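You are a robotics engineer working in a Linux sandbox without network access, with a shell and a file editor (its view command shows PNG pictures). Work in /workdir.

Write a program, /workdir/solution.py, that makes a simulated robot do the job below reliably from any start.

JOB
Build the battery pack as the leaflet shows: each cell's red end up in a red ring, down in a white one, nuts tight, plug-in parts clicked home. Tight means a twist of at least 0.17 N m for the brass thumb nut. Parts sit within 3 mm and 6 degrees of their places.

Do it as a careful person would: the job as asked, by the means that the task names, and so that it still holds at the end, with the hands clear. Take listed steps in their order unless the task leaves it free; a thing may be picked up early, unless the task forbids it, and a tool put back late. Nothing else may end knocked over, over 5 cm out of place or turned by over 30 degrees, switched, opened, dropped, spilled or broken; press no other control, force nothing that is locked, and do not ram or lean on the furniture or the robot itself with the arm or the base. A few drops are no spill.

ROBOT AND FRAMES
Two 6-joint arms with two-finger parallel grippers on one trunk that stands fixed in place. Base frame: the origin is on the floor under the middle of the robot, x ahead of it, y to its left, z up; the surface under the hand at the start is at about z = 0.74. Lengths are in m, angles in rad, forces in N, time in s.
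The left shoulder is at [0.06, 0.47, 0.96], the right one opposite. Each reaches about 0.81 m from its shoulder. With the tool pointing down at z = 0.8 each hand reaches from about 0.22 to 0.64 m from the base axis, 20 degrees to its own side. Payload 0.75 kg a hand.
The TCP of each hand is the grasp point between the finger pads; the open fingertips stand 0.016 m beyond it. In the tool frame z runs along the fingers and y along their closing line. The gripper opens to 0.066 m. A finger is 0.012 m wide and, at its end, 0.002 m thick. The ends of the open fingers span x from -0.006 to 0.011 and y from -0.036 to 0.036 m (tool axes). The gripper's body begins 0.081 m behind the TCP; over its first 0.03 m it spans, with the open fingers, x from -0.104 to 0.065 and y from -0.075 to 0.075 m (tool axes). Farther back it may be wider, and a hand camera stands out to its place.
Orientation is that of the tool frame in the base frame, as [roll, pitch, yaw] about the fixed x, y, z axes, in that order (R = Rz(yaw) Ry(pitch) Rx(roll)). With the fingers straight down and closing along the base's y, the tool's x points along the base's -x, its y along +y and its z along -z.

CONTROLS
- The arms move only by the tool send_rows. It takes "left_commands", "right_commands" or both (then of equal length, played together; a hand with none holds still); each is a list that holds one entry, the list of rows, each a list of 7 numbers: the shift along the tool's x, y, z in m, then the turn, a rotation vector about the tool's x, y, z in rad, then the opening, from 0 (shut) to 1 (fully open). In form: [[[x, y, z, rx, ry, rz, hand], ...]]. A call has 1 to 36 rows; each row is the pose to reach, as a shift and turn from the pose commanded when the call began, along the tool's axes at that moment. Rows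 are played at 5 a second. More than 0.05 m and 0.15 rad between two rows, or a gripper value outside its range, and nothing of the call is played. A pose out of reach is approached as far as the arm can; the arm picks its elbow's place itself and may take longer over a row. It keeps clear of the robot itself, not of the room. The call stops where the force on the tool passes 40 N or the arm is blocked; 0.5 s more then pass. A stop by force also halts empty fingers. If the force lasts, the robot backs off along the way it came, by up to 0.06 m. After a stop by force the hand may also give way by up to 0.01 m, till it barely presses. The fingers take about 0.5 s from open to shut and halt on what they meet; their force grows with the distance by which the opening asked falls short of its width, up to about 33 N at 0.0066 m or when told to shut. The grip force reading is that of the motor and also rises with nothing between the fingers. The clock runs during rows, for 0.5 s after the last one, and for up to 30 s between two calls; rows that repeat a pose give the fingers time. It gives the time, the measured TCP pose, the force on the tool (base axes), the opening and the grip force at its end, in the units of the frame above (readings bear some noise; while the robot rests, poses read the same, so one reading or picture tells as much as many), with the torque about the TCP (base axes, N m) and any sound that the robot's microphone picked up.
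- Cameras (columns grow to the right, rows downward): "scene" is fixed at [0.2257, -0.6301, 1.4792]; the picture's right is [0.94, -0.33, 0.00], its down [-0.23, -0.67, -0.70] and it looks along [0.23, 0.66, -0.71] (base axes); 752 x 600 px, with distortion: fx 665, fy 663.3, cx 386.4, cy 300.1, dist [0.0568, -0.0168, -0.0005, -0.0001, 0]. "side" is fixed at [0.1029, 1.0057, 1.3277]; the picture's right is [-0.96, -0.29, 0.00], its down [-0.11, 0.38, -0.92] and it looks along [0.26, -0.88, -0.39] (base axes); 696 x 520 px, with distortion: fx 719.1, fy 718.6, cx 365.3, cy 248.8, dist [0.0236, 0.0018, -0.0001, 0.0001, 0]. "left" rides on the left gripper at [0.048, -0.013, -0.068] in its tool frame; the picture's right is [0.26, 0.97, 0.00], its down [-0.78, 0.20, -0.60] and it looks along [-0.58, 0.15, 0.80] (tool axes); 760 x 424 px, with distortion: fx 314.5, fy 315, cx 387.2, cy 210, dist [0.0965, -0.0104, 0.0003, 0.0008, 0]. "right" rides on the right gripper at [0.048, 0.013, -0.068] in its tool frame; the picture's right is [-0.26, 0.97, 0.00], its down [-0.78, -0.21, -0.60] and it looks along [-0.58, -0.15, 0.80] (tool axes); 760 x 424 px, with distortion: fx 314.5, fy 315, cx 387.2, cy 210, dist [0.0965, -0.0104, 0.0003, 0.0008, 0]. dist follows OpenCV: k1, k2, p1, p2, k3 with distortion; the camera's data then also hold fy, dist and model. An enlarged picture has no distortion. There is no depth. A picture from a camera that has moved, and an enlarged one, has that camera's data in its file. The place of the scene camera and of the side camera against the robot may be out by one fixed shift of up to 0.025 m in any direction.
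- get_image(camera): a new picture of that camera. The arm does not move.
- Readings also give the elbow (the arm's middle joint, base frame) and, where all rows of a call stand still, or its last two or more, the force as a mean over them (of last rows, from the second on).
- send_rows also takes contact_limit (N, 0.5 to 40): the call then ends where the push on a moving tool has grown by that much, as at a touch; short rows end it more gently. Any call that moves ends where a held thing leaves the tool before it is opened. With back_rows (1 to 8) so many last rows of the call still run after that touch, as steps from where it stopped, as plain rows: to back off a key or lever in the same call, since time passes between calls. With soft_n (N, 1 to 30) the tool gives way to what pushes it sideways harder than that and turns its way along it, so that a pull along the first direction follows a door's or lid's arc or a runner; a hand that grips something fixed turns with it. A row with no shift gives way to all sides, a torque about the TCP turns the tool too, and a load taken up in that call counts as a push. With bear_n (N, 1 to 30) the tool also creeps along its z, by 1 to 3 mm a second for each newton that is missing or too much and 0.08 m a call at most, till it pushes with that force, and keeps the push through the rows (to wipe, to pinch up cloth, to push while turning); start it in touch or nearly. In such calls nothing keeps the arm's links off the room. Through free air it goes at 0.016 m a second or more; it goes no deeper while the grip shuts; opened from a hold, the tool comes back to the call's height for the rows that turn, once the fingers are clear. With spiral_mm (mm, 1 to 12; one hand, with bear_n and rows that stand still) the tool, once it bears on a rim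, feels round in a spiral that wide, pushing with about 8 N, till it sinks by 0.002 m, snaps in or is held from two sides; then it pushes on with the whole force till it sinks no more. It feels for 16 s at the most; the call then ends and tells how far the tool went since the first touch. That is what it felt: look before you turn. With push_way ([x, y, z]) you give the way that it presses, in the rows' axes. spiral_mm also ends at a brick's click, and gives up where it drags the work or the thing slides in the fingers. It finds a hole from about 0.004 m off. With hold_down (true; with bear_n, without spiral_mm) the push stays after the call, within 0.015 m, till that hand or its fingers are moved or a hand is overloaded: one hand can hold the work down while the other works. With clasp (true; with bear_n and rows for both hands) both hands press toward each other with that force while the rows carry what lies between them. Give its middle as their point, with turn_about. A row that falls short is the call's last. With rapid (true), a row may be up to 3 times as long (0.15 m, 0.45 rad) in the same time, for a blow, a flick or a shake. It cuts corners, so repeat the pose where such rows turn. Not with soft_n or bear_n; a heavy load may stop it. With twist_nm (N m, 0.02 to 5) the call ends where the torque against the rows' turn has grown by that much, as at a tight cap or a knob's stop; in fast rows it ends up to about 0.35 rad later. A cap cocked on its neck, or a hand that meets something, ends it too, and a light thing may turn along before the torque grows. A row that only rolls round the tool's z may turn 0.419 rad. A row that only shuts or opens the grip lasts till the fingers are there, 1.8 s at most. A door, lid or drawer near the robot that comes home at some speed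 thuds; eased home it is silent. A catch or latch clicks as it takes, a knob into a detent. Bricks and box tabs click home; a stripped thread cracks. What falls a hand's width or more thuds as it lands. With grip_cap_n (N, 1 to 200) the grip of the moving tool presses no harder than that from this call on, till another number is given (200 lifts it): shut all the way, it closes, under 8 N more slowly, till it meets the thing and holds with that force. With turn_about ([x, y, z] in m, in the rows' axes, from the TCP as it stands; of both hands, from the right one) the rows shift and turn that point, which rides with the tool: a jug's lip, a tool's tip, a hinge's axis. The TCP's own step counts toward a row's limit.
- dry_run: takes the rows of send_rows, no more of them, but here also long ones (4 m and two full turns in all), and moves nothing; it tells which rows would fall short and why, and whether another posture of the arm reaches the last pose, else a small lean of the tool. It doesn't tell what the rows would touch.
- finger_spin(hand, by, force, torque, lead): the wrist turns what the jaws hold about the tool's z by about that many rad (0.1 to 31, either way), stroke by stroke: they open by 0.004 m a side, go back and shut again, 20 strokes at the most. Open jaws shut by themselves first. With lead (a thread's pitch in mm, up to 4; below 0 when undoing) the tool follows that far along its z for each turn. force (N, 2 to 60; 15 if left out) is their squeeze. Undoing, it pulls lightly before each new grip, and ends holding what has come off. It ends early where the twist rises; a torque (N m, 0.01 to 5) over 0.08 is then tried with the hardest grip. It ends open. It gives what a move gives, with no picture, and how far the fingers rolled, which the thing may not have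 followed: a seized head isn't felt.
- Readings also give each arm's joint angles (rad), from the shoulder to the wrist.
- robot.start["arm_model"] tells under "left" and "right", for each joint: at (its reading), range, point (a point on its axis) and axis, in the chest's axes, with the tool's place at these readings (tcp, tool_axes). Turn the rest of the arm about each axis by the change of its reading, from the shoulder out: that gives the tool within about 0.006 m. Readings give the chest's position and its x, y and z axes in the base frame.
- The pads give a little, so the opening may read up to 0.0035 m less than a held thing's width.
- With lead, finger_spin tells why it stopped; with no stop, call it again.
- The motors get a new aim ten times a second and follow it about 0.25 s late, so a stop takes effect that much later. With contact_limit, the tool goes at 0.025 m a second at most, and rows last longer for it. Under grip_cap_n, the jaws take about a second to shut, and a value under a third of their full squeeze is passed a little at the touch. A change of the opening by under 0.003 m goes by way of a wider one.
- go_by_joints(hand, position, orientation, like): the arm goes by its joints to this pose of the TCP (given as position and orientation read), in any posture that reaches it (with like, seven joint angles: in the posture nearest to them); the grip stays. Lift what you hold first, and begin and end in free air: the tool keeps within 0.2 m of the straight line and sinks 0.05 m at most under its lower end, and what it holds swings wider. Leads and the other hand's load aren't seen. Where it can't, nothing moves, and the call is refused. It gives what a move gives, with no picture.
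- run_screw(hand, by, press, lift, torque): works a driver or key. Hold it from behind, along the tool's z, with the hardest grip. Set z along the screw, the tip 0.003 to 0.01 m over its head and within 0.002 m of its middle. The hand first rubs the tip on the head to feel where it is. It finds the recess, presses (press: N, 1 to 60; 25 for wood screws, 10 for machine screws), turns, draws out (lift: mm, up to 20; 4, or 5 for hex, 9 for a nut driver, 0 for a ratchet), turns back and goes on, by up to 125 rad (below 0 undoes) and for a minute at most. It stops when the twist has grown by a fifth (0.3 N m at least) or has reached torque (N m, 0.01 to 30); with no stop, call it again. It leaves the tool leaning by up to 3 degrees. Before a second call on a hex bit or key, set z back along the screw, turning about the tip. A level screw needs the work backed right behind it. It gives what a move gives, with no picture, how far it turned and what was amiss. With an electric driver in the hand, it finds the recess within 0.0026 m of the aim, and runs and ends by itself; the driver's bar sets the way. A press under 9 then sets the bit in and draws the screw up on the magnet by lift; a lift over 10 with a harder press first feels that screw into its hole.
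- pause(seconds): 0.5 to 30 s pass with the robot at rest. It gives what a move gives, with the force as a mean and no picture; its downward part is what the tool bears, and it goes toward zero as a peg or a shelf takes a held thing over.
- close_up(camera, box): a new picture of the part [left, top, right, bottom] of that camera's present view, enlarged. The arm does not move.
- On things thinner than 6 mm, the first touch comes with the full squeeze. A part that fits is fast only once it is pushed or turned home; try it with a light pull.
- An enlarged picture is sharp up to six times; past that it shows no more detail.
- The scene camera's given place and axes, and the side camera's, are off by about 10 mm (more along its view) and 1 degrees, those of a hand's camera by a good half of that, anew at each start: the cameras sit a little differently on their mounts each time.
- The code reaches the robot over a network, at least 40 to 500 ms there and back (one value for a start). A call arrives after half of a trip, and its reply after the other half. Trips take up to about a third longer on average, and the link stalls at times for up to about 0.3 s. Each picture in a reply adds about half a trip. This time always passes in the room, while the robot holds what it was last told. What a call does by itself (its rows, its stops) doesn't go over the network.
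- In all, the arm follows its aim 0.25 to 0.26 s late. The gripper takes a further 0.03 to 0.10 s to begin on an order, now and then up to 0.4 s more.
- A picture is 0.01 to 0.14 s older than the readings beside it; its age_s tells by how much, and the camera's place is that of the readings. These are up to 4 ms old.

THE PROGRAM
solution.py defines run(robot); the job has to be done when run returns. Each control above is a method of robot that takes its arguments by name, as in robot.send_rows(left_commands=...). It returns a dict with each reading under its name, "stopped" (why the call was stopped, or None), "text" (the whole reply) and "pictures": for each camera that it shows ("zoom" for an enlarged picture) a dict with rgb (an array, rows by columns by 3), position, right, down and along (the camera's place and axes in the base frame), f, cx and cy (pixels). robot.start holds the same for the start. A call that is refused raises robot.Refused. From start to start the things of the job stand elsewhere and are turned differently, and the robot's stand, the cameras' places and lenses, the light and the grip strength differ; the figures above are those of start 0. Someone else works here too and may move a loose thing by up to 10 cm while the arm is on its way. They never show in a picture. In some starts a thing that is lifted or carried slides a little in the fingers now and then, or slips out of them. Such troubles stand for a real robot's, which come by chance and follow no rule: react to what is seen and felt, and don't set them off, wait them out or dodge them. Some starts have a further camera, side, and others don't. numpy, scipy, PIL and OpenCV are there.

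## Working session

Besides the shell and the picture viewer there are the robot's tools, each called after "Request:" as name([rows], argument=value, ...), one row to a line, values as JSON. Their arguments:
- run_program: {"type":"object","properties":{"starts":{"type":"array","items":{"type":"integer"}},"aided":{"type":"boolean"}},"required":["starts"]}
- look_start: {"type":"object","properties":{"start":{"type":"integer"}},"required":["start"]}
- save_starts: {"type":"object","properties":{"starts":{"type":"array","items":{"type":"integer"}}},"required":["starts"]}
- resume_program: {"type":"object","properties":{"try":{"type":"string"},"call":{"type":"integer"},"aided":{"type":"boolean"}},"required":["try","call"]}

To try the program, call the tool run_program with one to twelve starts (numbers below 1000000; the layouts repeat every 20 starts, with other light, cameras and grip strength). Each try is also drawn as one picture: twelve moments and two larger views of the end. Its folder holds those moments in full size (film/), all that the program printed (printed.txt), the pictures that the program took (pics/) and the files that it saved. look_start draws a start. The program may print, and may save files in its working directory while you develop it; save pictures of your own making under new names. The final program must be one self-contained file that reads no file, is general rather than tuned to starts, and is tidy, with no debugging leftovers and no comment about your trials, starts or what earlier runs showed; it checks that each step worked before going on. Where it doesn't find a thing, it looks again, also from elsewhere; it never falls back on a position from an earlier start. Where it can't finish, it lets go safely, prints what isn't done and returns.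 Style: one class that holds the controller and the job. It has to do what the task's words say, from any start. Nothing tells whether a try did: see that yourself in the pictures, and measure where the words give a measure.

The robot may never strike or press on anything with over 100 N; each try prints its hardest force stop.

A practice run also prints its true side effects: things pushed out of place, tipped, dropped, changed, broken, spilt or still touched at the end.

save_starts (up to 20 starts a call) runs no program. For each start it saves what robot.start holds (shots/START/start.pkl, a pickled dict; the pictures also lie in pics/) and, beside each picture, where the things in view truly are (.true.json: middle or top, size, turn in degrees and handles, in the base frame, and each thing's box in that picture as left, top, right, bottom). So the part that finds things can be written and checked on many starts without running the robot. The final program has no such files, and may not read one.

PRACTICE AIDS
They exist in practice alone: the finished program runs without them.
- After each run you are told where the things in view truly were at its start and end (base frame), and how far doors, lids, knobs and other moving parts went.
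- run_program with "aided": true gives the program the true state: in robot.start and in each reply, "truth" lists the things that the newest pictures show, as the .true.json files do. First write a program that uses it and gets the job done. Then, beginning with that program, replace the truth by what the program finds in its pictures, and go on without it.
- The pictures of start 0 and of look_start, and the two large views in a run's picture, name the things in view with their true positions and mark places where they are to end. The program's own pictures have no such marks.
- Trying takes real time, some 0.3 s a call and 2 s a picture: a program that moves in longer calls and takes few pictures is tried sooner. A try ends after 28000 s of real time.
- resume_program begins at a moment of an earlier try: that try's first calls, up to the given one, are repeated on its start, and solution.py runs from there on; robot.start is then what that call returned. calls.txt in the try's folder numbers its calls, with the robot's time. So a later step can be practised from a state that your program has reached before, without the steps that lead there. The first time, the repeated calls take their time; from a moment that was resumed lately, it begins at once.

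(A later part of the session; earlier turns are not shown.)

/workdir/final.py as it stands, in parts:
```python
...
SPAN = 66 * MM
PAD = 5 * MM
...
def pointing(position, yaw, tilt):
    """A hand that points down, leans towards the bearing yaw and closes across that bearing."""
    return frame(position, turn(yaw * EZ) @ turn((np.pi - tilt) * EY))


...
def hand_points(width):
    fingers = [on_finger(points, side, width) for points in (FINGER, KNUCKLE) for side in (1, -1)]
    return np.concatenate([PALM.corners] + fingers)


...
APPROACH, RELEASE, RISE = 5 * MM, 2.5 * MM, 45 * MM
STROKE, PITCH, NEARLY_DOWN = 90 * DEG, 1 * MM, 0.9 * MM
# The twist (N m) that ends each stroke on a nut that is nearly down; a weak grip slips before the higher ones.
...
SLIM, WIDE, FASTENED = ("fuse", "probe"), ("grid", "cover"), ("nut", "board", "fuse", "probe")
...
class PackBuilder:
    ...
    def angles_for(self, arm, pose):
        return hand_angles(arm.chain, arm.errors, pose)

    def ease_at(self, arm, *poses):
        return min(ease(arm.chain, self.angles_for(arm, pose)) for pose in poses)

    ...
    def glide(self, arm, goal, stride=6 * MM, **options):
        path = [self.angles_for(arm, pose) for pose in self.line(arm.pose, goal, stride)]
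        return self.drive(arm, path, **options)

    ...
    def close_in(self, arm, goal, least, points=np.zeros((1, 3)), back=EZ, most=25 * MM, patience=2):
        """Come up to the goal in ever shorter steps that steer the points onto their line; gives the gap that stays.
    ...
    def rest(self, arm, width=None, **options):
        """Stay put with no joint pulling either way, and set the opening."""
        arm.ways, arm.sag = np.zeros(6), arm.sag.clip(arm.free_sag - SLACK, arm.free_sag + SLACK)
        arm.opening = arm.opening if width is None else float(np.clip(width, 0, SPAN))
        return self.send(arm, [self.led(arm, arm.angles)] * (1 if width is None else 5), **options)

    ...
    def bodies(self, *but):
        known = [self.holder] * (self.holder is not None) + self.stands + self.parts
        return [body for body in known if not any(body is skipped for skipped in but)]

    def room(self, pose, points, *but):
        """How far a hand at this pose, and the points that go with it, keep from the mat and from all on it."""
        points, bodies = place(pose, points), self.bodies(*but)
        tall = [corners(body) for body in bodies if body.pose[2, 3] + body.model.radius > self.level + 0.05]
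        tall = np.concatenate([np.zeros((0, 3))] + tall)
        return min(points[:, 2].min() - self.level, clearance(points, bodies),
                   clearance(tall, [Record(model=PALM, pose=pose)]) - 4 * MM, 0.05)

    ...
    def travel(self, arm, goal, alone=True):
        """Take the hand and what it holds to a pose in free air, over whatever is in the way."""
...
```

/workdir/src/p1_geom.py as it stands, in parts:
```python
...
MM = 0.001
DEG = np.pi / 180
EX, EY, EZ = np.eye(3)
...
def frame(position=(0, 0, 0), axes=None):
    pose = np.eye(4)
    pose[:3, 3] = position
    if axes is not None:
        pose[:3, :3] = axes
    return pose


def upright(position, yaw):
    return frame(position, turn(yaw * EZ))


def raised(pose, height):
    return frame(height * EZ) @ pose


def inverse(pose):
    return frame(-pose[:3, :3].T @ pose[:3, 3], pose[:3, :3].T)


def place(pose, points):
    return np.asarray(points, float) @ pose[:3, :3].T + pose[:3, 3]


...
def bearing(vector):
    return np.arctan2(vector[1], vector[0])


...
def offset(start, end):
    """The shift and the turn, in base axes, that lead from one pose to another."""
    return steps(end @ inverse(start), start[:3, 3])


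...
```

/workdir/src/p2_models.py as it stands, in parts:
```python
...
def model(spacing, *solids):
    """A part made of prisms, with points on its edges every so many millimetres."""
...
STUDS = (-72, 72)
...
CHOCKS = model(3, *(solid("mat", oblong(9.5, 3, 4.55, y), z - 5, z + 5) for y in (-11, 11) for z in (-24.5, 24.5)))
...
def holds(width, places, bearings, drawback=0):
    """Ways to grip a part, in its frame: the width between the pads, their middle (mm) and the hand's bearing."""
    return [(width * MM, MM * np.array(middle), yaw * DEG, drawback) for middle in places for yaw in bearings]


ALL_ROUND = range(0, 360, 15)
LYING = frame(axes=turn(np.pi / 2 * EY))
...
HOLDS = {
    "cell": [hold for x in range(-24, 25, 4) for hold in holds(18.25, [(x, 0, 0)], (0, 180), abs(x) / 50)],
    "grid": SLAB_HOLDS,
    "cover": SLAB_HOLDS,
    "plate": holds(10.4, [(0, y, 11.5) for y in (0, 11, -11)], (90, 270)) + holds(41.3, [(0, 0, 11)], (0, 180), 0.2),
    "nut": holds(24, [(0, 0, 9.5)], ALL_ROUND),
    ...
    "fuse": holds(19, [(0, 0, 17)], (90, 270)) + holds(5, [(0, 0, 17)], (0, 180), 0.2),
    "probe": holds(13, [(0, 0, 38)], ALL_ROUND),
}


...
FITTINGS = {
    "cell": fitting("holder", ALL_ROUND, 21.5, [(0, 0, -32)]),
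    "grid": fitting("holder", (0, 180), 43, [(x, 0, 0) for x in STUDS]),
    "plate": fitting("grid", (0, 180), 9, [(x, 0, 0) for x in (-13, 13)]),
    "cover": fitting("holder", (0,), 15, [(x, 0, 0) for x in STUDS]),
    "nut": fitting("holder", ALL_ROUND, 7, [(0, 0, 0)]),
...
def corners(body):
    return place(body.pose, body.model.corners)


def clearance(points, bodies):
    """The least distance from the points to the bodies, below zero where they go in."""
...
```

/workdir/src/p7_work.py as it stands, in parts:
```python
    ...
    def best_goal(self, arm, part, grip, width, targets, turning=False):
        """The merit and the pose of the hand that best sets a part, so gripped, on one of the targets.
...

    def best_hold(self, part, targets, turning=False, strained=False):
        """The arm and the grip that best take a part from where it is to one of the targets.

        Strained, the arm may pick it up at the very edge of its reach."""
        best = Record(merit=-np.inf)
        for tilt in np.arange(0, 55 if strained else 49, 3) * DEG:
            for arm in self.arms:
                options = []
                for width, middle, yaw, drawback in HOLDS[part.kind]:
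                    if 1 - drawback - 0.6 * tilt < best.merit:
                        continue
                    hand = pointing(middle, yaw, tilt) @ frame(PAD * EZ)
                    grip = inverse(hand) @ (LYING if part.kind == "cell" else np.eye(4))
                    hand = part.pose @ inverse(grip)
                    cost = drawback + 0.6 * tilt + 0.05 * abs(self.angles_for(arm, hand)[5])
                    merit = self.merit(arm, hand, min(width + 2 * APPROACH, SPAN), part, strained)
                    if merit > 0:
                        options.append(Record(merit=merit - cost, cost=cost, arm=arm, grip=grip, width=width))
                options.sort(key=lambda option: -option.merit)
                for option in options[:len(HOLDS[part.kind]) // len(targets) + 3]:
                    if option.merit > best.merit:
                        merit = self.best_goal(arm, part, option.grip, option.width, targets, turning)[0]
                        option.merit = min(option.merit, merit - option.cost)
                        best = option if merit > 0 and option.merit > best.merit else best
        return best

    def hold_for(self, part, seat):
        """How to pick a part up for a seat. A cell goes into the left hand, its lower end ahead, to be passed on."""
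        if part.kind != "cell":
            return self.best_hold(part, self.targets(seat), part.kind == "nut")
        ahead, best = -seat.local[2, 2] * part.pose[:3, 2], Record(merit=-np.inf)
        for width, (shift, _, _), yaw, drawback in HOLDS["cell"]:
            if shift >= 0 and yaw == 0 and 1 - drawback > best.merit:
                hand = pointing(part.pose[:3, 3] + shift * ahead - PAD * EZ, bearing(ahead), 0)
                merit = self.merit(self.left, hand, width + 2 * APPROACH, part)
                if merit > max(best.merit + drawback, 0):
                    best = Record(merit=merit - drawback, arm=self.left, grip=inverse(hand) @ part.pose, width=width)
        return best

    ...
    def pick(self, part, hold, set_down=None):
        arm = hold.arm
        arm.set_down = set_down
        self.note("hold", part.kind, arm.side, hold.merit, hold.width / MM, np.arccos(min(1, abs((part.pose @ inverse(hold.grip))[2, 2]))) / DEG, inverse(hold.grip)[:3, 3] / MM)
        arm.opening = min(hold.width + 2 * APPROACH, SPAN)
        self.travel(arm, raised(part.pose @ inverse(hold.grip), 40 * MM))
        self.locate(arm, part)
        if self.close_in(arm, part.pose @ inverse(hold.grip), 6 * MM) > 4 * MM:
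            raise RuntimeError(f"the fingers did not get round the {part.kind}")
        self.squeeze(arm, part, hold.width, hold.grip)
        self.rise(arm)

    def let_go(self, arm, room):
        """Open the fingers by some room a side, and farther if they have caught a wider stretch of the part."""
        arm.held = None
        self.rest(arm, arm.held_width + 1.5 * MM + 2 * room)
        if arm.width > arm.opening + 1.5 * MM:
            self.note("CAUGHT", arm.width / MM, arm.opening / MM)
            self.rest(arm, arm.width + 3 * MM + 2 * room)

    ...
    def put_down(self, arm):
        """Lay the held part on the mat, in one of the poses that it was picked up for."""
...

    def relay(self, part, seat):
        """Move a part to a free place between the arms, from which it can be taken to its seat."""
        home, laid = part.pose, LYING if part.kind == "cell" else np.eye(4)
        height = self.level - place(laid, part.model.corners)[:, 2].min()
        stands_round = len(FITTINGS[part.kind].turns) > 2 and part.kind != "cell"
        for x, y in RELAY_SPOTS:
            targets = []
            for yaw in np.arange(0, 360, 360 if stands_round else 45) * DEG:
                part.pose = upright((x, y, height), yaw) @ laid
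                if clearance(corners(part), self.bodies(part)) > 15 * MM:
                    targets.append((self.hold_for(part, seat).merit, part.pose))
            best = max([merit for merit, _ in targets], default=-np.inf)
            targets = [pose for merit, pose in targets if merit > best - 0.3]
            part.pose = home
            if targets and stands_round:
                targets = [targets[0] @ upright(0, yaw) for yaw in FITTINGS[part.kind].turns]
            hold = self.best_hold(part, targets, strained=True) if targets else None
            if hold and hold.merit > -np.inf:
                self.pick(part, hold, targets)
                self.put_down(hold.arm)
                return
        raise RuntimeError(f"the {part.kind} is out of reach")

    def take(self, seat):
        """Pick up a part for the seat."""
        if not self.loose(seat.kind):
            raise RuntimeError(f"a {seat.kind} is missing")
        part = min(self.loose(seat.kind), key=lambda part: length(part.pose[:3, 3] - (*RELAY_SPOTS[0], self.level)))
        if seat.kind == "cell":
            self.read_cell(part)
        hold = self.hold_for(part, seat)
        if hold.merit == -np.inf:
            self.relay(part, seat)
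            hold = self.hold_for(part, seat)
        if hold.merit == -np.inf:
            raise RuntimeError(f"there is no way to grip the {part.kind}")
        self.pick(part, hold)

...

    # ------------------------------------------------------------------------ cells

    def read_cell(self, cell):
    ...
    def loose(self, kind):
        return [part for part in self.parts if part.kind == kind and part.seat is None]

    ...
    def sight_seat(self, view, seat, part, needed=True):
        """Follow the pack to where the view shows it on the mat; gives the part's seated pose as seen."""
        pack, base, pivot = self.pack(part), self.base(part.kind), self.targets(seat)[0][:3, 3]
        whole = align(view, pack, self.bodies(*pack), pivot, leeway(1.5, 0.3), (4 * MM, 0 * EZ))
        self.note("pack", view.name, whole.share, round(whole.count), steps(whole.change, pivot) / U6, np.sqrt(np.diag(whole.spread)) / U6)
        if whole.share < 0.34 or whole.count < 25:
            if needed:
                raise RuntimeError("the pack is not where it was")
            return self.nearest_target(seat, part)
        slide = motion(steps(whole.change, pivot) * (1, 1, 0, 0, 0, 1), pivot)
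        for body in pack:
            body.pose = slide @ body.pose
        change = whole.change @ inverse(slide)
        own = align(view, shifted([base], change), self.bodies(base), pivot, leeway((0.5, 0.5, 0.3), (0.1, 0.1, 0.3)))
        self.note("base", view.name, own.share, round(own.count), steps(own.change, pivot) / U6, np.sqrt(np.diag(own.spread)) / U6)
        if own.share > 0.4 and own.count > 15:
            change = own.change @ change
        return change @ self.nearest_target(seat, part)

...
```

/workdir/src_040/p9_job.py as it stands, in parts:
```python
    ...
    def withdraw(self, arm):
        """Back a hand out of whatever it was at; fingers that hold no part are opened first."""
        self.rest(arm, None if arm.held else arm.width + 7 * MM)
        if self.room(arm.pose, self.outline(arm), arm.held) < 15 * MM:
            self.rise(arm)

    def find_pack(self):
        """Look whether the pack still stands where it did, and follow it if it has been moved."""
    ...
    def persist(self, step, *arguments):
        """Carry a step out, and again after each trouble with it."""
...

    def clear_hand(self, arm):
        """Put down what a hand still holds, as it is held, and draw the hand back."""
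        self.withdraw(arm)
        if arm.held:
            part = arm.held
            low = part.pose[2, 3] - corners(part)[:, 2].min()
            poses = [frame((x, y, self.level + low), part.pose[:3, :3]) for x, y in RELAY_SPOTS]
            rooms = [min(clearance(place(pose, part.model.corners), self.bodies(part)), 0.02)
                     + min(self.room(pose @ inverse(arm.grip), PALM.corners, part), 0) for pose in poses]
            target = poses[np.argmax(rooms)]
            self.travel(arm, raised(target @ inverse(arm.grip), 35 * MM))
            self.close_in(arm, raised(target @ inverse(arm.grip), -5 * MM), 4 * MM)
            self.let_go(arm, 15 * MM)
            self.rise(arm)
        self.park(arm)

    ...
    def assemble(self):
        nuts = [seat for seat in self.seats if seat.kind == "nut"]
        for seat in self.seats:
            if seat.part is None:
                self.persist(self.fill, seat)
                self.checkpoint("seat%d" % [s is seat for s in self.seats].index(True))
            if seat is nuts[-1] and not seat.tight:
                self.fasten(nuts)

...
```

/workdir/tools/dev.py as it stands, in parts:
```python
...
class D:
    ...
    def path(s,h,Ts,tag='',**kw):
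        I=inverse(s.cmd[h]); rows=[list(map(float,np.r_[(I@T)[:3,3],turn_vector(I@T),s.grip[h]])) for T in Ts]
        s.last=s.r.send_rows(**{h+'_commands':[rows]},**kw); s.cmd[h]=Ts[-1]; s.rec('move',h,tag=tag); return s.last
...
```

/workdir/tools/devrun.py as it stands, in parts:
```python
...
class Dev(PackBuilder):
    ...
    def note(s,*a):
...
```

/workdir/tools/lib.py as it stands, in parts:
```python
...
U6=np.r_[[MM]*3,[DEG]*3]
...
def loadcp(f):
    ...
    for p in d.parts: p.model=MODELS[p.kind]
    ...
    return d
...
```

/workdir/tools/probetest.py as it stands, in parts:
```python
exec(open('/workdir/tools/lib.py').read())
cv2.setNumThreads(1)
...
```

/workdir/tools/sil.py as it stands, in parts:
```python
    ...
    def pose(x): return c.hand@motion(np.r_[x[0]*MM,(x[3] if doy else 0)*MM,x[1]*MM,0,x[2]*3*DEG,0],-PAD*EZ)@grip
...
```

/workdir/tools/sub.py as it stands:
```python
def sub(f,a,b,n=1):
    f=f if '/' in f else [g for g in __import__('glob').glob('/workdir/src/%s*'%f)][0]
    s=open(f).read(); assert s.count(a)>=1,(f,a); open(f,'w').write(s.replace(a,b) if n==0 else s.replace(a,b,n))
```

View /workdir/runs/043_start382/film.png

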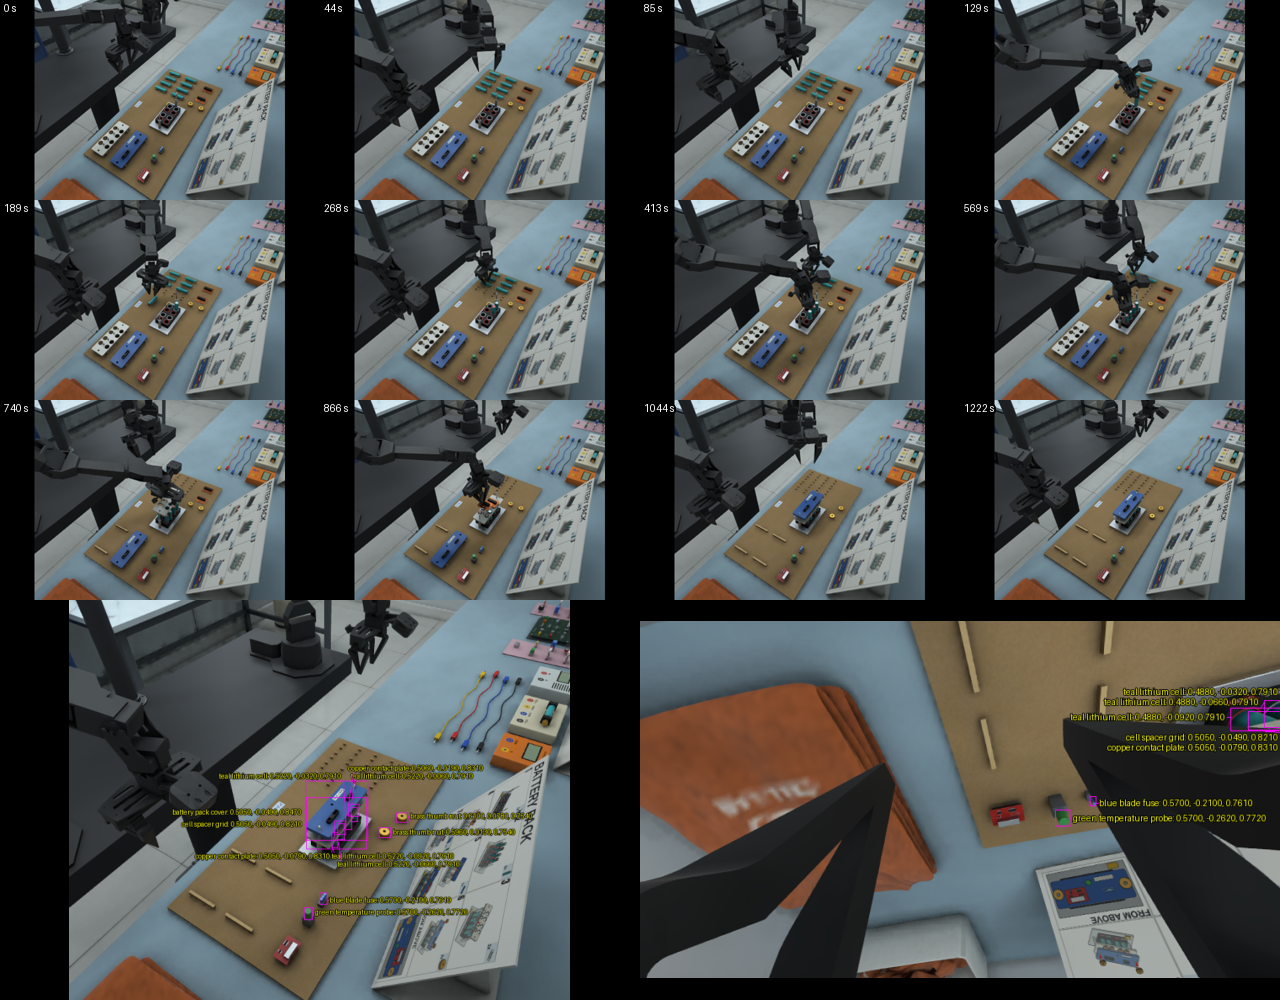

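```bash
cd /workdir; cat > tools/t2.py <<'EOF'
exec(open('/workdir/tools/lib.py').read())
d=loadcp('040_start62/cp_seat11.pkl')
print([ (p.kind,(p.pose[:3,3]/MM).round()) for p in d.parts if p.seat is None], d.level)
print(d.left.chain.links,d.left.chain.limits, d.left.chain.shoulder)
nuts=d.loose('nut'); nut=min(nuts,key=lambda p:p.pose[0,3])
def feas(part,maxtilt=55,marg=0.025):
    best=(-1,None)
    for arm in d.arms:
        for tilt in np.arange(0,maxtilt,3)*DEG:
            for yaw in np.arange(-120,121,7.5)*DEG:
                hand=pointing(part.pose[:3,3]+9.5*MM*EZ,yaw,tilt)@frame(PAD*EZ)
                e=d.ease_at(arm,hand,raised(hand,RISE))
                if e<marg: continue
                r=d.room(hand,hand_points(34*MM),part)
                if r>best[0]: best=(r,(arm.side,round(tilt/DEG),round(yaw/DEG),round(e,2)))
                if r>2*MM: return best
    return best
t=time.time()
for y in np.arange(80,-61,-20):
    row=[]
    for x in np.arange(570,671,20):
        nut.pose=upright((x*MM,y*MM,d.level),0)
        b=feas(nut); row.append('%5.1f %-22s'%(b[0]/MM if b[1] else -99,''.join(str(b[1]).split())[1:-1].replace("'","")))
    print(y,*row)
print(time.time()-t)
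EOF
python3 tools/t2.py
```

```text
[('nut', array([611.,  77., 747.])), ('nut', array([555.,  77., 747.])), ('fuse', array([ 570., -211.,  751.])), ('board', array([ 570., -331.,  761.])), ('probe', array([ 570., -263.,  749.]))] 0.7473477417767096
[0.31 0.3  0.2 ] [[-3.05 -3.19 -0.16 -3.05 -1.83 -3.06]
 [ 3.05 -0.15  2.91  3.05  2.2   3.05]] [0.06 0.47 0.96]
80   3.4 left,15,-52,np.float64(0.03)   1.0 left,30,-38,np.float64(0.21)   2.8 left,27,-52,np.float64(0.05)  -0.8 left,42,-22,np.float64(0.09)   2.5 left,39,-38,np.float64(0.06)   2.4 left,45,-38,np.float64(0.03)
60   2.9 left,24,-75,np.float64(0.04)  -3.0 left,42,-82,np.float64(0.03)   2.0 left,45,-75,np.float64(0.03)   2.5 left,36,-45,np.float64(0.05)   2.4 left,42,-38,np.float64(0.03) -99.0 on                    
40  -0.9 left,39,-82,np.float64(0.06)   2.1 left,33,-68,np.float64(0.03)   2.4 left,45,-68,np.float64(0.05)   2.4 left,45,-52,np.float64(0.05) -99.0 on                     -99.0 on                    
20  -3.5 left,51,-75,np.float64(0.11)   2.4 left,48,-75,np.float64(0.03)   1.1 left,54,-68,np.float64(0.03)  -4.5 left,51,-52,np.float64(0.03) -99.0 on                     -99.0 on                    
0  -4.9 left,54,-75,np.float64(0.07) -12.7 left,54,-68,np.float64(0.06) -17.5 left,54,-60,np.float64(0.03) -99.0 on                     -99.0 on                     -99.0 on                    
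-20 -17.8 left,36,-45,np.float64(0.03) -18.2 right,30,38,np.float64(0.03) -18.0 right,54,60,np.float64(0.05) -18.3 right,51,22,np.float64(0.03) -99.0 on                     -99.0 on                    
-40 -18.5 right,42,82,np.float64(0.1) -18.2 right,42,0,np.float64(0.05) -18.5 right,45,52,np.float64(0.03) -16.6 right,51,60,np.float64(0.06) -99.0 on                     -99.0 on                    
-60 -16.6 right,45,82,np.float64(0.14) -17.0 right,51,82,np.float64(0.07) -17.3 right,42,75,np.float64(0.04) -14.3 right,54,68,np.float64(0.05)  -6.0 right,54,60,np.float64(0.03) -99.0 on                    
22.981627702713013
```

```bash
cd /workdir; for d in runs/03[3-9]_* runs/04*; do t=$(grep -h "not where it was\|out of reach" $d/printed.txt 2>/dev/null | grep -i "^Trouble" | sort | uniq -c | tr '\n' ';'); [ -n "$t" ] && echo "$d $t"; done; ls -d runs/03[3-9]_* runs/04* | wc -l
```

```text
runs/040_start60       1 Trouble: the nut is not where it was.;
runs/042_start65       1 Trouble: the nut is not where it was.;
runs/042_start67       1 Trouble: the plate is not where it was.;
runs/043_start382       1 Trouble: the nut is not where it was.;      7 Trouble: the nut is out of reach.;
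runs/043_start5084       1 Trouble: the nut is not where it was.;
63
```

```bash
cd /workdir; cat > tools/t2.py <<'EOF'
exec(open('/workdir/tools/lib.py').read())
d=loadcp('040_start62/cp_seat11.pkl')
nuts=d.loose('nut'); nut=min(nuts,key=lambda p:p.pose[0,3]); d.parts=[p for p in d.parts if p.kind!='nut' or p is nut]
P=hand_points(34*MM)
pack=d.pack()
for y in np.arange(20,-31,-10):
    row=[]
    for x in np.arange(570,631,20):
        nut.pose=upright((x*MM,y*MM,d.level),0)
        H=[]
        for arm in d.arms:
            for yaw in np.arange(-105,106,7.5)*DEG:
                k=0
                for tilt in np.arange(0,67,3)*DEG:
                    hand=pointing(nut.pose[:3,3]+9.5*MM*EZ,yaw,tilt)@frame(PAD*EZ)
                    if d.ease_at(arm,hand,raised(hand,RISE))>0.025 and place(hand,P)[:,2].min()>d.level+0.5*MM:
                        H.append((hand,arm.side,round(yaw/DEG),round(tilt/DEG))); k+=1
                        if k==3: break
        res=[]
        for way in (-EY,EY,-EX):
            for s in np.arange(0,101,10):
                if any(d.room(frame(-s*MM*way)@h,P,nut,*[b for b in d.bodies() if not any(b is p for p in pack)])>1*MM for h,*_ in H): break
            else: s=-1
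            res.append('%3d'%s)
        row.append('(%s | %2d)'%(' '.join(res),len(H)))
    print('%4d'%y,*row)
EOF
time python3 tools/t2.py
```

```text
  20 ( 30  -1  10 | 62) (  0   0   0 | 42) (  0   0   0 | 21) ( 10  -1  10 |  3)
  10 ( 40  -1  50 | 57) ( 20  -1  40 | 45) ( 30  -1  30 | 17) ( -1  -1  -1 |  0)
   0 ( 50  -1  60 | 60) ( 30  -1  50 | 46) ( 40  -1  30 | 17) ( -1  -1  -1 |  0)
 -10 ( 60  -1  60 | 60) ( 40 100  50 | 45) ( -1  -1  60 | 16) ( -1  -1  -1 |  0)
 -20 ( 70  -1  60 | 58) ( 60 100  60 | 39) ( -1  -1  50 | 22) ( -1  -1  50 |  6)
 -30 ( 80  -1  60 | 55) (100  90  60 | 35) ( -1 100  50 | 27) ( -1  90  50 | 13)
real	1m33.476s
user	1m33.546s
sys	0m0.052s
```

```bash
cd /workdir; cp -r src src_043b; cat > tools/t.py <<'EOF'
exec(open('/workdir/tools/sub.py').read())
sub('p2','''    "probe": holds(13, [(0, 0, 38)], ALL_ROUND),
''','''    "probe": holds(13, [(0, 0, 38)], ALL_ROUND),
    "stud": holds(12, [(0, 0, 21)], ALL_ROUND),
''')
sub('p6','''        if arm.held:
            goal[:3, :3] = arm.pose[:3, :3]
''','')
sub('p7','''        if self.close_in(arm, part.pose @ inverse(hold.grip), 6 * MM) > 4 * MM:''',
'''        if self.close_in(arm, part.pose @ inverse(hold.grip), (3 if part.kind in SLIM else 6) * MM) > 4 * MM:''')
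s=open('/workdir/src/p7_work.py').read()
a=s.index('    def relay(self'); b=s.index('    def take(self')
s=s[:a]+'''    def free_poses(self, part, spot, axes):
        """The poses, an eighth of a turn apart, in which a part with these axes lies free at a spot on the mat."""
        height = self.level - place(frame(axes=axes), part.model.corners)[:, 2].min()
        poses = [upright((*spot, height), yaw) @ frame(axes=axes) for yaw in np.arange(0, 360, 45) * DEG]
        return [pose for pose in poses if clearance(place(pose, part.model.corners), self.bodies(part)) > 15 * MM]

    def relay_hold(self, part, seat):
        """A hold and the poses to which it can take a part, so that it can go on to its seat; None if there is none."""
        stands_round, start = len(FITTINGS[part.kind].turns) > 2 and part.kind != "cell", part.pose
        for spot in RELAY_SPOTS:
            poses, merits = self.free_poses(part, spot, LYING[:3, :3] if part.kind == "cell" else np.eye(3)), []
            for part.pose in poses[:1] if stands_round else poses:
                merits.append(self.hold_for(part, seat).merit)
            part.pose = start
            targets = [pose for merit, pose in zip(merits, poses) if merit > max(merits) - 0.3]
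            if targets and stands_round:
                targets = [targets[0] @ upright(0, yaw) for yaw in FITTINGS[part.kind].turns]
            hold = self.best_hold(part, targets, strained=True) if targets else None
            if hold and hold.merit > -np.inf:
                return hold, targets
        return None

    def relay(self, part, seat):
        """Move a part to a free place between the arms; the pack is drawn aside if it keeps the hands from the part."""
        plan = self.relay_hold(part, seat)
        if not plan:
            self.draw_pack(self.way_aside(part, seat))
            plan = self.relay_hold(part, seat)
        if not plan:
            raise RuntimeError(f"the {part.kind} is out of reach")
        self.pick(part, *plan)
        self.put_down(plan[0].arm)

'''+s[b:]
s=s.replace('''    # ------------------------------------------------------------------------ cells
''','''    # ------------------------------------------------------------------------ moving the pack

    def move_pack(self, change, *but):
        for body in self.pack(*but):
            body.pose = change @ body.pose

    def way_aside(self, part, seat):
        """How far the pack has to slide along its length, with some room to spare, to let a hand get at a part."""
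        way, others = -np.sign(place(inverse(self.holder.pose), part.pose[:3, 3])[0]), self.bodies(*self.pack())
        farthest, found = 0, False
        for distance in way * np.arange(10, 81, 10) * MM:
            slide = frame(distance * self.holder.pose[:3, 0])
            if clearance(place(slide, corners(self.holder)), others) < 2 * MM:
                break
            if found:
                return distance
            self.move_pack(slide)
            farthest, found = distance, bool(self.relay_hold(part, seat))
            self.move_pack(inverse(slide))
        if not found:
            raise RuntimeError(f"the {part.kind} is out of reach")
        return farthest

    def draw_pack(self, distance):
        """Pull the pack along its length, by the foot of the stud that leads."""
        stud = Record(kind="stud", pose=self.holder.pose @ frame(np.copysign(STUDS[1] * MM, distance) * EX))
        slide = frame(distance * self.holder.pose[:3, 0])
        hold = self.best_hold(stud, [slide @ stud.pose], strained=True)
        if hold.merit == -np.inf:
            raise RuntimeError("no hand gets at the pack's stud")
        arm, hand, back = hold.arm, stud.pose @ inverse(hold.grip), frame(-RISE * EZ)
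        self.note("DRAW", distance / MM, arm.side, hold.merit, hand[:3, 2])
        arm.opening = opening = hold.width + 2 * APPROACH
        self.travel(arm, hand @ back)
        self.close_in(arm, hand, 4 * MM, back=-hand[:3, 2])
        self.rest(arm, 0)
        self.note("stud", arm.width / MM, offset(hand, arm.pose) / U6)
        if abs(arm.width - hold.width) < 4 * MM:
            start = arm.pose
            self.glide(arm, slide @ start, 4 * MM, learning=0)
            self.note("drawn", offset(start, arm.pose) / U6, self.reply[arm.side + "_force"])
            self.move_pack(frame(offset(start, arm.pose)[:3] * (1, 1, 0)))
        self.rest(arm, opening)
        self.glide(arm, arm.pose @ back)
        self.find_pack()

    def draw_back(self):
        """Bring the pack back to where it stood, if it has been drawn aside."""
        def astray():
            return place(inverse(self.holder.pose), self.home[:3, 3])[0]

        if abs(astray()) > 20 * MM:
            self.draw_pack(astray())
        if abs(astray()) > 20 * MM:
            raise RuntimeError("the pack did not slide back")

    # ------------------------------------------------------------------------ cells
''')
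s=s.replace('''        for body in pack:
            body.pose = slide @ body.pose
        change =''','''        self.move_pack(slide, part)
        change =''')
open('/workdir/src/p7_work.py','w').write(s)
sub('p9','''                self.persist(self.fill, seat)
''','''                self.persist(self.fill, seat)
                self.persist(self.draw_back)
''')
s=open('/workdir/src/p9_job.py').read()
a=s.index('    def clear_hand('); b=s.index('            self.let_go(arm, 15 * MM)')
s=s[:a]+'''    def clear_hand(self, arm):
        """Put down what a hand still holds, upright or as it is held, and draw the hand back."""
        self.withdraw(arm)
        if arm.held:
            poses = [pose for axes in (np.eye(3), arm.held.pose[:3, :3])
                     for spot in RELAY_SPOTS for pose in self.free_poses(arm.held, spot, axes)]
            goal = self.best_goal(arm, arm.held, arm.grip, arm.held_width, poses)[1]
            self.travel(arm, raised(goal, 35 * MM))
            self.close_in(arm, raised(goal, -5 * MM), 4 * MM)
'''+s[b:]
open('/workdir/src/p9_job.py','w').write(s)
EOF
python3 tools/t.py
cat > tools/t2.py <<'EOF'
exec(open('/workdir/tools/lib.py').read())
def withchocks(name):
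    d=loadcp(name); p=loadcp(os.path.dirname(name)+'/cp_prepared.pkl')
    d.stands+= [Record(model=CHOCKS,pose=c.pose) for c in p.loose('cell')]
    return d
if __name__=='__main__':
  d=withchocks('040_start62/cp_seat11.pkl')
  nuts=d.loose('nut'); nut=min(nuts,key=lambda p:p.pose[0,3]); seat=d.seats[12]
  for xy in ((596,13),(575,0),(590,-15),(610,0)):
    nut.pose=upright((*(MM*np.array(xy)),d.level),0)
    t=time.time(); print(xy,'plan',d.relay_hold(nut,seat) is not None,time.time()-t)
    try: dist=d.way_aside(nut,seat)
    except Exception as e: print(e,time.time()-t); continue
    print(dist,time.time()-t)
    for dd in (dist,-dist):
        stud = Record(kind="stud", pose=d.holder.pose @ frame(np.copysign(STUDS[1] * MM, dd) * EX))
        slide = frame(dd * d.holder.pose[:3, 0])
        hold = d.best_hold(stud, [slide @ stud.pose], strained=True)
        if hold.merit>-9:
            hand=stud.pose@inverse(hold.grip); print('  hold',hold.arm.side,hold.merit,np.arccos(-hand[2,2])/DEG,bearing(hand[:3,2])/DEG,[round(d.room(hand@frame(-k*MM*EZ),hand_points(22*MM))/MM,1) for k in (0,10,20,45)],d.ease_at(hold.arm,hand,hand@frame(-45*MM*EZ),slide@hand,slide@hand@frame(-45*MM*EZ)))
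        else: print('  no hold')
        d.move_pack(slide)
EOF
time python3 tools/t2.py
```

```text
(596, 13) plan False 21.86759853363037
0.03 50.271507024765015
  hold right 0.379839821723033 42.00000000000003 89.83082690347285 [np.float64(2.1), np.float64(4.8), np.float64(6.7), np.float64(15.1)] 0.3976430758321833
  hold left -0.15285614925727958 42.00000000000003 -90.16917309652713 [np.float64(2.1), np.float64(4.8), np.float64(6.7), np.float64(15.1)] 0.16003176580488254
(575, 0) plan False 21.609187841415405
0.05 96.67115092277527
  hold right 0.3776267461104389 42.00000000000003 89.83082690347285 [np.float64(2.1), np.float64(4.8), np.float64(6.7), np.float64(15.1)] 0.3976430758321833
  hold left -0.24796723184140124 42.00000000000003 -90.16917309652713 [np.float64(2.1), np.float64(4.8), np.float64(6.7), np.float64(15.1)] 0.10217828348406266
(590, -15) plan False 21.07208251953125
0.06 117.05032634735107
  hold right 0.37658150322717787 42.00000000000003 89.83082690347285 [np.float64(2.1), np.float64(4.8), np.float64(6.7), np.float64(15.1)] 0.3976430758321833
  hold left -0.3473276047061722 54.00000000000002 -75.16917309652713 [np.float64(3.0), np.float64(5.1), np.float64(8.3), np.float64(19.6)] 0.16368789293288266
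(610, 0) plan False 21.335083723068237
0.04 71.94721531867981
  hold right 0.37871251663558825 42.00000000000003 89.83082690347285 [np.float64(2.1), np.float64(4.8), np.float64(6.7), np.float64(15.1)] 0.3976430758321833
  hold left -0.15081848030047357 42.00000000000003 -90.16917309652713 [np.float64(2.1), np.float64(4.8), np.float64(6.7), np.float64(15.1)] 0.13261104599386764
real	5m50.855s
user	5m50.774s
sys	0m0.088s
```

```bash
cd /workdir; cat > tools/t.py <<'EOF'
exec(open('/workdir/tools/sub.py').read())
s=open('/workdir/src/p7_work.py').read()
a=s.index('    def relay_hold(self'); b=s.index('    def take(self')
s=s[:a]+'''    def relay(self, part, seat):
        """Move a part to a free place between the arms, from which it can be taken to its seat."""
        if not self.within_reach(part):
            self.draw_pack(self.way_aside(part))
        stands_round, start = len(FITTINGS[part.kind].turns) > 2 and part.kind != "cell", part.pose
        for spot in RELAY_SPOTS:
            poses, merits = self.free_poses(part, spot, LYING[:3, :3] if part.kind == "cell" else np.eye(3)), []
            for pose in poses[:1] if stands_round else poses:
                part.pose = pose
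                merits.append(self.hold_for(part, seat).merit)
            part.pose = start
            targets = [pose for merit, pose in zip(merits, poses) if merit > max(merits) - 0.3]
            if targets and stands_round:
                targets = [targets[0] @ upright(0, yaw) for yaw in FITTINGS[part.kind].turns]
            hold = self.best_hold(part, targets, strained=True) if targets else None
            if hold and hold.merit > -np.inf:
                self.pick(part, hold, targets)
                self.put_down(hold.arm)
                return
        raise RuntimeError(f"there is no place to lay the {part.kind} down")

'''+s[b:]
a=s.index('    def way_aside(self'); b=s.index('    def draw_pack(self')
s=s[:a]+'''    def way_aside(self, part):
        """How far the pack has to slide along its length, with room to spare, to let a hand get at a part."""
        way, others = -np.sign(place(inverse(self.holder.pose), part.pose[:3, 3])[0]), self.bodies(*self.pack())
        enough = []
        for distance in way * np.arange(10, 81, 10) * MM:
            slide = frame(distance * self.holder.pose[:3, 0])
            if len(enough) == 2 or clearance(place(slide, corners(self.holder)), others) < 2 * MM:
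                break
            self.move_pack(slide)
            enough += [distance] * self.within_reach(part)
            self.move_pack(inverse(slide))
        if not enough:
            raise RuntimeError(f"the {part.kind} is out of reach")
        return enough[-1]

'''+s[b:]
a=s.index('    def best_hold(self'); b=s.index('    def hold_for(self')
s=s[:a]+'''    def grips(self, part, arm, tilt, strained=False, least=-np.inf):
        """The grips that an arm, leaning by the tilt, can get on a part and that may beat some merit, best first."""
        options = []
        for width, middle, yaw, drawback in HOLDS[part.kind]:
            if 1 - drawback - 0.6 * tilt < least:
                continue
            grip = inverse(pointing(middle, yaw, tilt) @ frame(PAD * EZ)) @ (LYING if part.kind == "cell" else np.eye(4))
            hand = part.pose @ inverse(grip)
            cost = drawback + 0.6 * tilt + 0.05 * abs(self.angles_for(arm, hand)[5])
            merit = self.merit(arm, hand, min(width + 2 * APPROACH, SPAN), part, strained)
            if merit > 0:
                options.append(Record(merit=merit - cost, cost=cost, arm=arm, grip=grip, width=width))
        return sorted(options, key=lambda option: -option.merit)

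    def within_reach(self, part):
        return any(self.grips(part, arm, tilt, strained=True) for tilt in STRAINED_TILTS for arm in self.arms)

    def best_hold(self, part, targets, turning=False, strained=False):
        """The arm and the grip that best take a part from where it is to one of the targets.

        Strained, the arm may pick it up at the very edge of its reach."""
        best, number = Record(merit=-np.inf), len(HOLDS[part.kind]) // len(targets) + 3
        for tilt in STRAINED_TILTS if strained else TILTS:
            for arm in self.arms:
                for option in self.grips(part, arm, tilt, strained, best.merit)[:number]:
                    if option.merit > best.merit:
                        merit = self.best_goal(arm, part, option.grip, option.width, targets, turning)[0]
                        option.merit = min(option.merit, merit - option.cost)
                        best = option if merit > 0 and option.merit > best.merit else best
        return best

'''+s[b:]
open('/workdir/src/p7_work.py','w').write(s)
sub('p6','''STROKE, PITCH,''','''TILTS, STRAINED_TILTS = np.arange(0, 49, 3) * DEG, np.arange(0, 55, 3) * DEG
STROKE, PITCH,''')
EOF
python3 tools/t.py
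cat > tools/t2.py <<'EOF'
exec(open('/workdir/tools/lib.py').read())
def withchocks(name):
    d=loadcp(name); p=loadcp(os.path.dirname(name)+'/cp_prepared.pkl')
    d.stands+= [Record(model=CHOCKS,pose=c.pose) for c in p.loose('cell')]
    return d
d=withchocks('040_start62/cp_seat11.pkl')
nuts=d.loose('nut'); nut=min(nuts,key=lambda p:p.pose[0,3]); seat=d.seats[12]
nut.pose=upright((.596,.013,d.level),0)
t=time.time(); print(d.within_reach(nut),time.time()-t); print(d.way_aside(nut),time.time()-t)
print([len(d.free_poses(nut,s,np.eye(3))) for s in RELAY_SPOTS])
d=withchocks('040_start62/cp_prepared.pkl')
t=time.time()
for c in d.loose('cell'):
    h=d.hold_for(c,d.seats[0]); print(round(h.merit,2),(h.grip[:3,3]/MM).round(1),end=' | ')
print(time.time()-t)
c=d.loose('cell')[-2]; home=c.pose; d.parts=[c]
for s in range(-40,41,5):
    c.pose=home@frame(s*MM*EZ); print(s,[(round(h.merit,2),(h.grip[0,3]/MM).round()) if h.merit>-9 else None for h in (d.hold_for(c,st) for st in (d.seats[0],[x for x in d.seats if x.local[2,2]!=d.seats[0].local[2,2]][0]))])
for k in ('plate','cell','cover'):
    d=withchocks('040_start62/cp_seat7.pkl' if k!='cell' else '040_start62/cp_seat2.pkl'); p=d.loose(k)[0]
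    print(k,[len(d.free_poses(p,s,LYING[:3,:3] if k=='cell' else np.eye(3))) for s in RELAY_SPOTS])
EOF
time timeout 100 python3 tools/t2.py
```

```text
False 0.4407033920288086
0.03 1.5430576801300049
[8, 0, 8, 8, 8, 0, 8]
1.0 [ 0.  0. -5.] | 0.92 [ 0.  0. -5.] | 1.0 [ 0.  0. -5.] | 1.0 [ 0.  0. -5.] | 0.89 [ 0.  0. -5.] | 1.0 [ 0.  0. -5.] | 1.0 [ 0.  0. -5.] | Traceback (most recent call last):
  File "/workdir/tools/t2.py", line 14, in <module>
    h=d.hold_for(c,d.seats[0]); print(round(h.merit,2),(h.grip[:3,3]/MM).round(1),end=' | ')
                                                        ^^^^^^
AttributeError: 'types.SimpleNamespace' object has no attribute 'grip'

real	0m2.195s
user	0m2.287s
sys	0m0.040s
```

```bash
cd /workdir; cat > tools/t2.py <<'EOF'
exec(open('/workdir/tools/lib.py').read())
def withchocks(name,yes=True):
    d=loadcp(name); p=loadcp(os.path.dirname(name)+'/cp_prepared.pkl')
    d.stands+= [Record(model=CHOCKS,pose=c.pose) for c in p.loose('cell')]*yes
    return d
def sh(h): return (round(float(h.merit),2),round(h.grip[0,3]/MM)) if h.merit>-9 else None
for yes in (0,1):
  d=withchocks('040_start62/cp_prepared.pkl',yes)
  two=(d.seats[0],[x for x in d.seats if x.local[2,2]!=d.seats[0].local[2,2]][0])
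  for st in two: print(yes,[sh(d.hold_for(c,st)) for c in d.loose('cell')])
c=d.loose('cell')[-2]; home=c.pose; d.parts=[c]
for s in range(-40,41,5):
    c.pose=home@frame(s*MM*EZ); print(s,[sh(d.hold_for(c,st)) for st in two],end='; ')
print()
for k in ('plate','cell','cover'):
    d=withchocks('040_start62/cp_seat7.pkl' if k!='cell' else '040_start62/cp_seat2.pkl'); p=d.loose(k)[0]
    print(k,[len(d.free_poses(p,s,LYING[:3,:3] if k=='cell' else np.eye(3))) for s in RELAY_SPOTS])
EOF
time timeout 100 python3 tools/t2.py; grep -h "hold cell\|hold plate\|hold nut" runs/040_start62/log.txt | cut -c1-110
```

```text
0 [(1.0, 0), (0.92, 0), (1.0, 0), (1.0, 0), (0.89, 0), (1.0, 0), (1.0, 0), None]
0 [(1.0, 0), (0.96, 0), (1.0, 0), (1.0, 0), (0.83, 0), (1.0, 0), (1.0, 0), None]
1 [(1.0, 0), (0.92, 0), (1.0, 0), (1.0, 0), (0.89, 0), (1.0, 0), (1.0, 0), None]
1 [(1.0, 0), (0.96, 0), (1.0, 0), (1.0, 0), (0.83, 0), (1.0, 0), (1.0, 0), None]
-40 [(1.0, 0), None]; -35 [(0.85, 0), None]; -30 [(0.81, 0), None]; -25 [(0.81, 0), None]; -20 [(0.84, 8), None]; -15 [(0.92, 4), (0.4, 0)]; -10 [(1.0, 0), (1.0, 0)]; -5 [(1.0, 0), (1.0, 0)]; 0 [(1.0, 0), (1.0, 0)]; 5 [(1.0, 0), (1.0, 0)]; 10 [(1.0, 0), (1.0, 0)]; 15 [(0.81, 0), (0.92, 4)]; 20 [(0.81, 0), (0.84, 8)]; 25 [(0.81, 0), (0.81, 0)]; 30 [(0.84, 8), (0.81, 0)]; 35 [(0.92, 4), (0.85, 0)]; 40 [(1.0, 0), (1.0, 0)]; 
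plate [8, 0, 8, 8, 8, 0, 2]
cell [8, 0, 8, 8, 8, 0, 4]
cover [0, 0, 2, 2, 8, 0, 0]
61 t127 hold cell left 1 18.25 nan [ 5. -0.  0.]
102 t202 hold cell left 0.63 18.25 20.77 [4.7 0.  1.8]
120 t231 hold cell left 0.27 18.25 0.0 [ 5. -0. -0.]
161 t309 hold cell left 1 18.25 nan [ 5. -0. -0.]
203 t395 hold cell left 0.85 18.25 nan [ 5. -0.  0.]
242 t465 hold cell left 1 18.25 0.0 [ 5.  0. -0.]
285 t545 hold cell left 1 18.25 0.0 [ 5. -0.  0.]
326 t627 hold cell left 0.97 18.25 nan [5. 0. 0.]
371 t708 hold cell left 1 18.25 0.0 [ 5. -0. -0.]
445 t844 hold plate left -0.18 10.4 41.93 [ 0.  -7.7  7.8]
471 t888 hold plate left 0.73 10.4 17.92 [ 0.  -9.5  6.7]
488 t928 hold plate right 0.76 10.4 14.84 [-0.   9.7  6.7]
542 t1027 hold nut left 0.21 24.0 29.97 [-2.2 -1.3  5.2]
564 t1071 hold nut left 0.11 24.0 35.98 [-2.1  2.1  5.5]
583 t1110 hold nut right 0.78 24.0 14.73 [ 0.6 -1.1  4.7]
real	0m1.180s
user	0m1.296s
sys	0m0.042s
```

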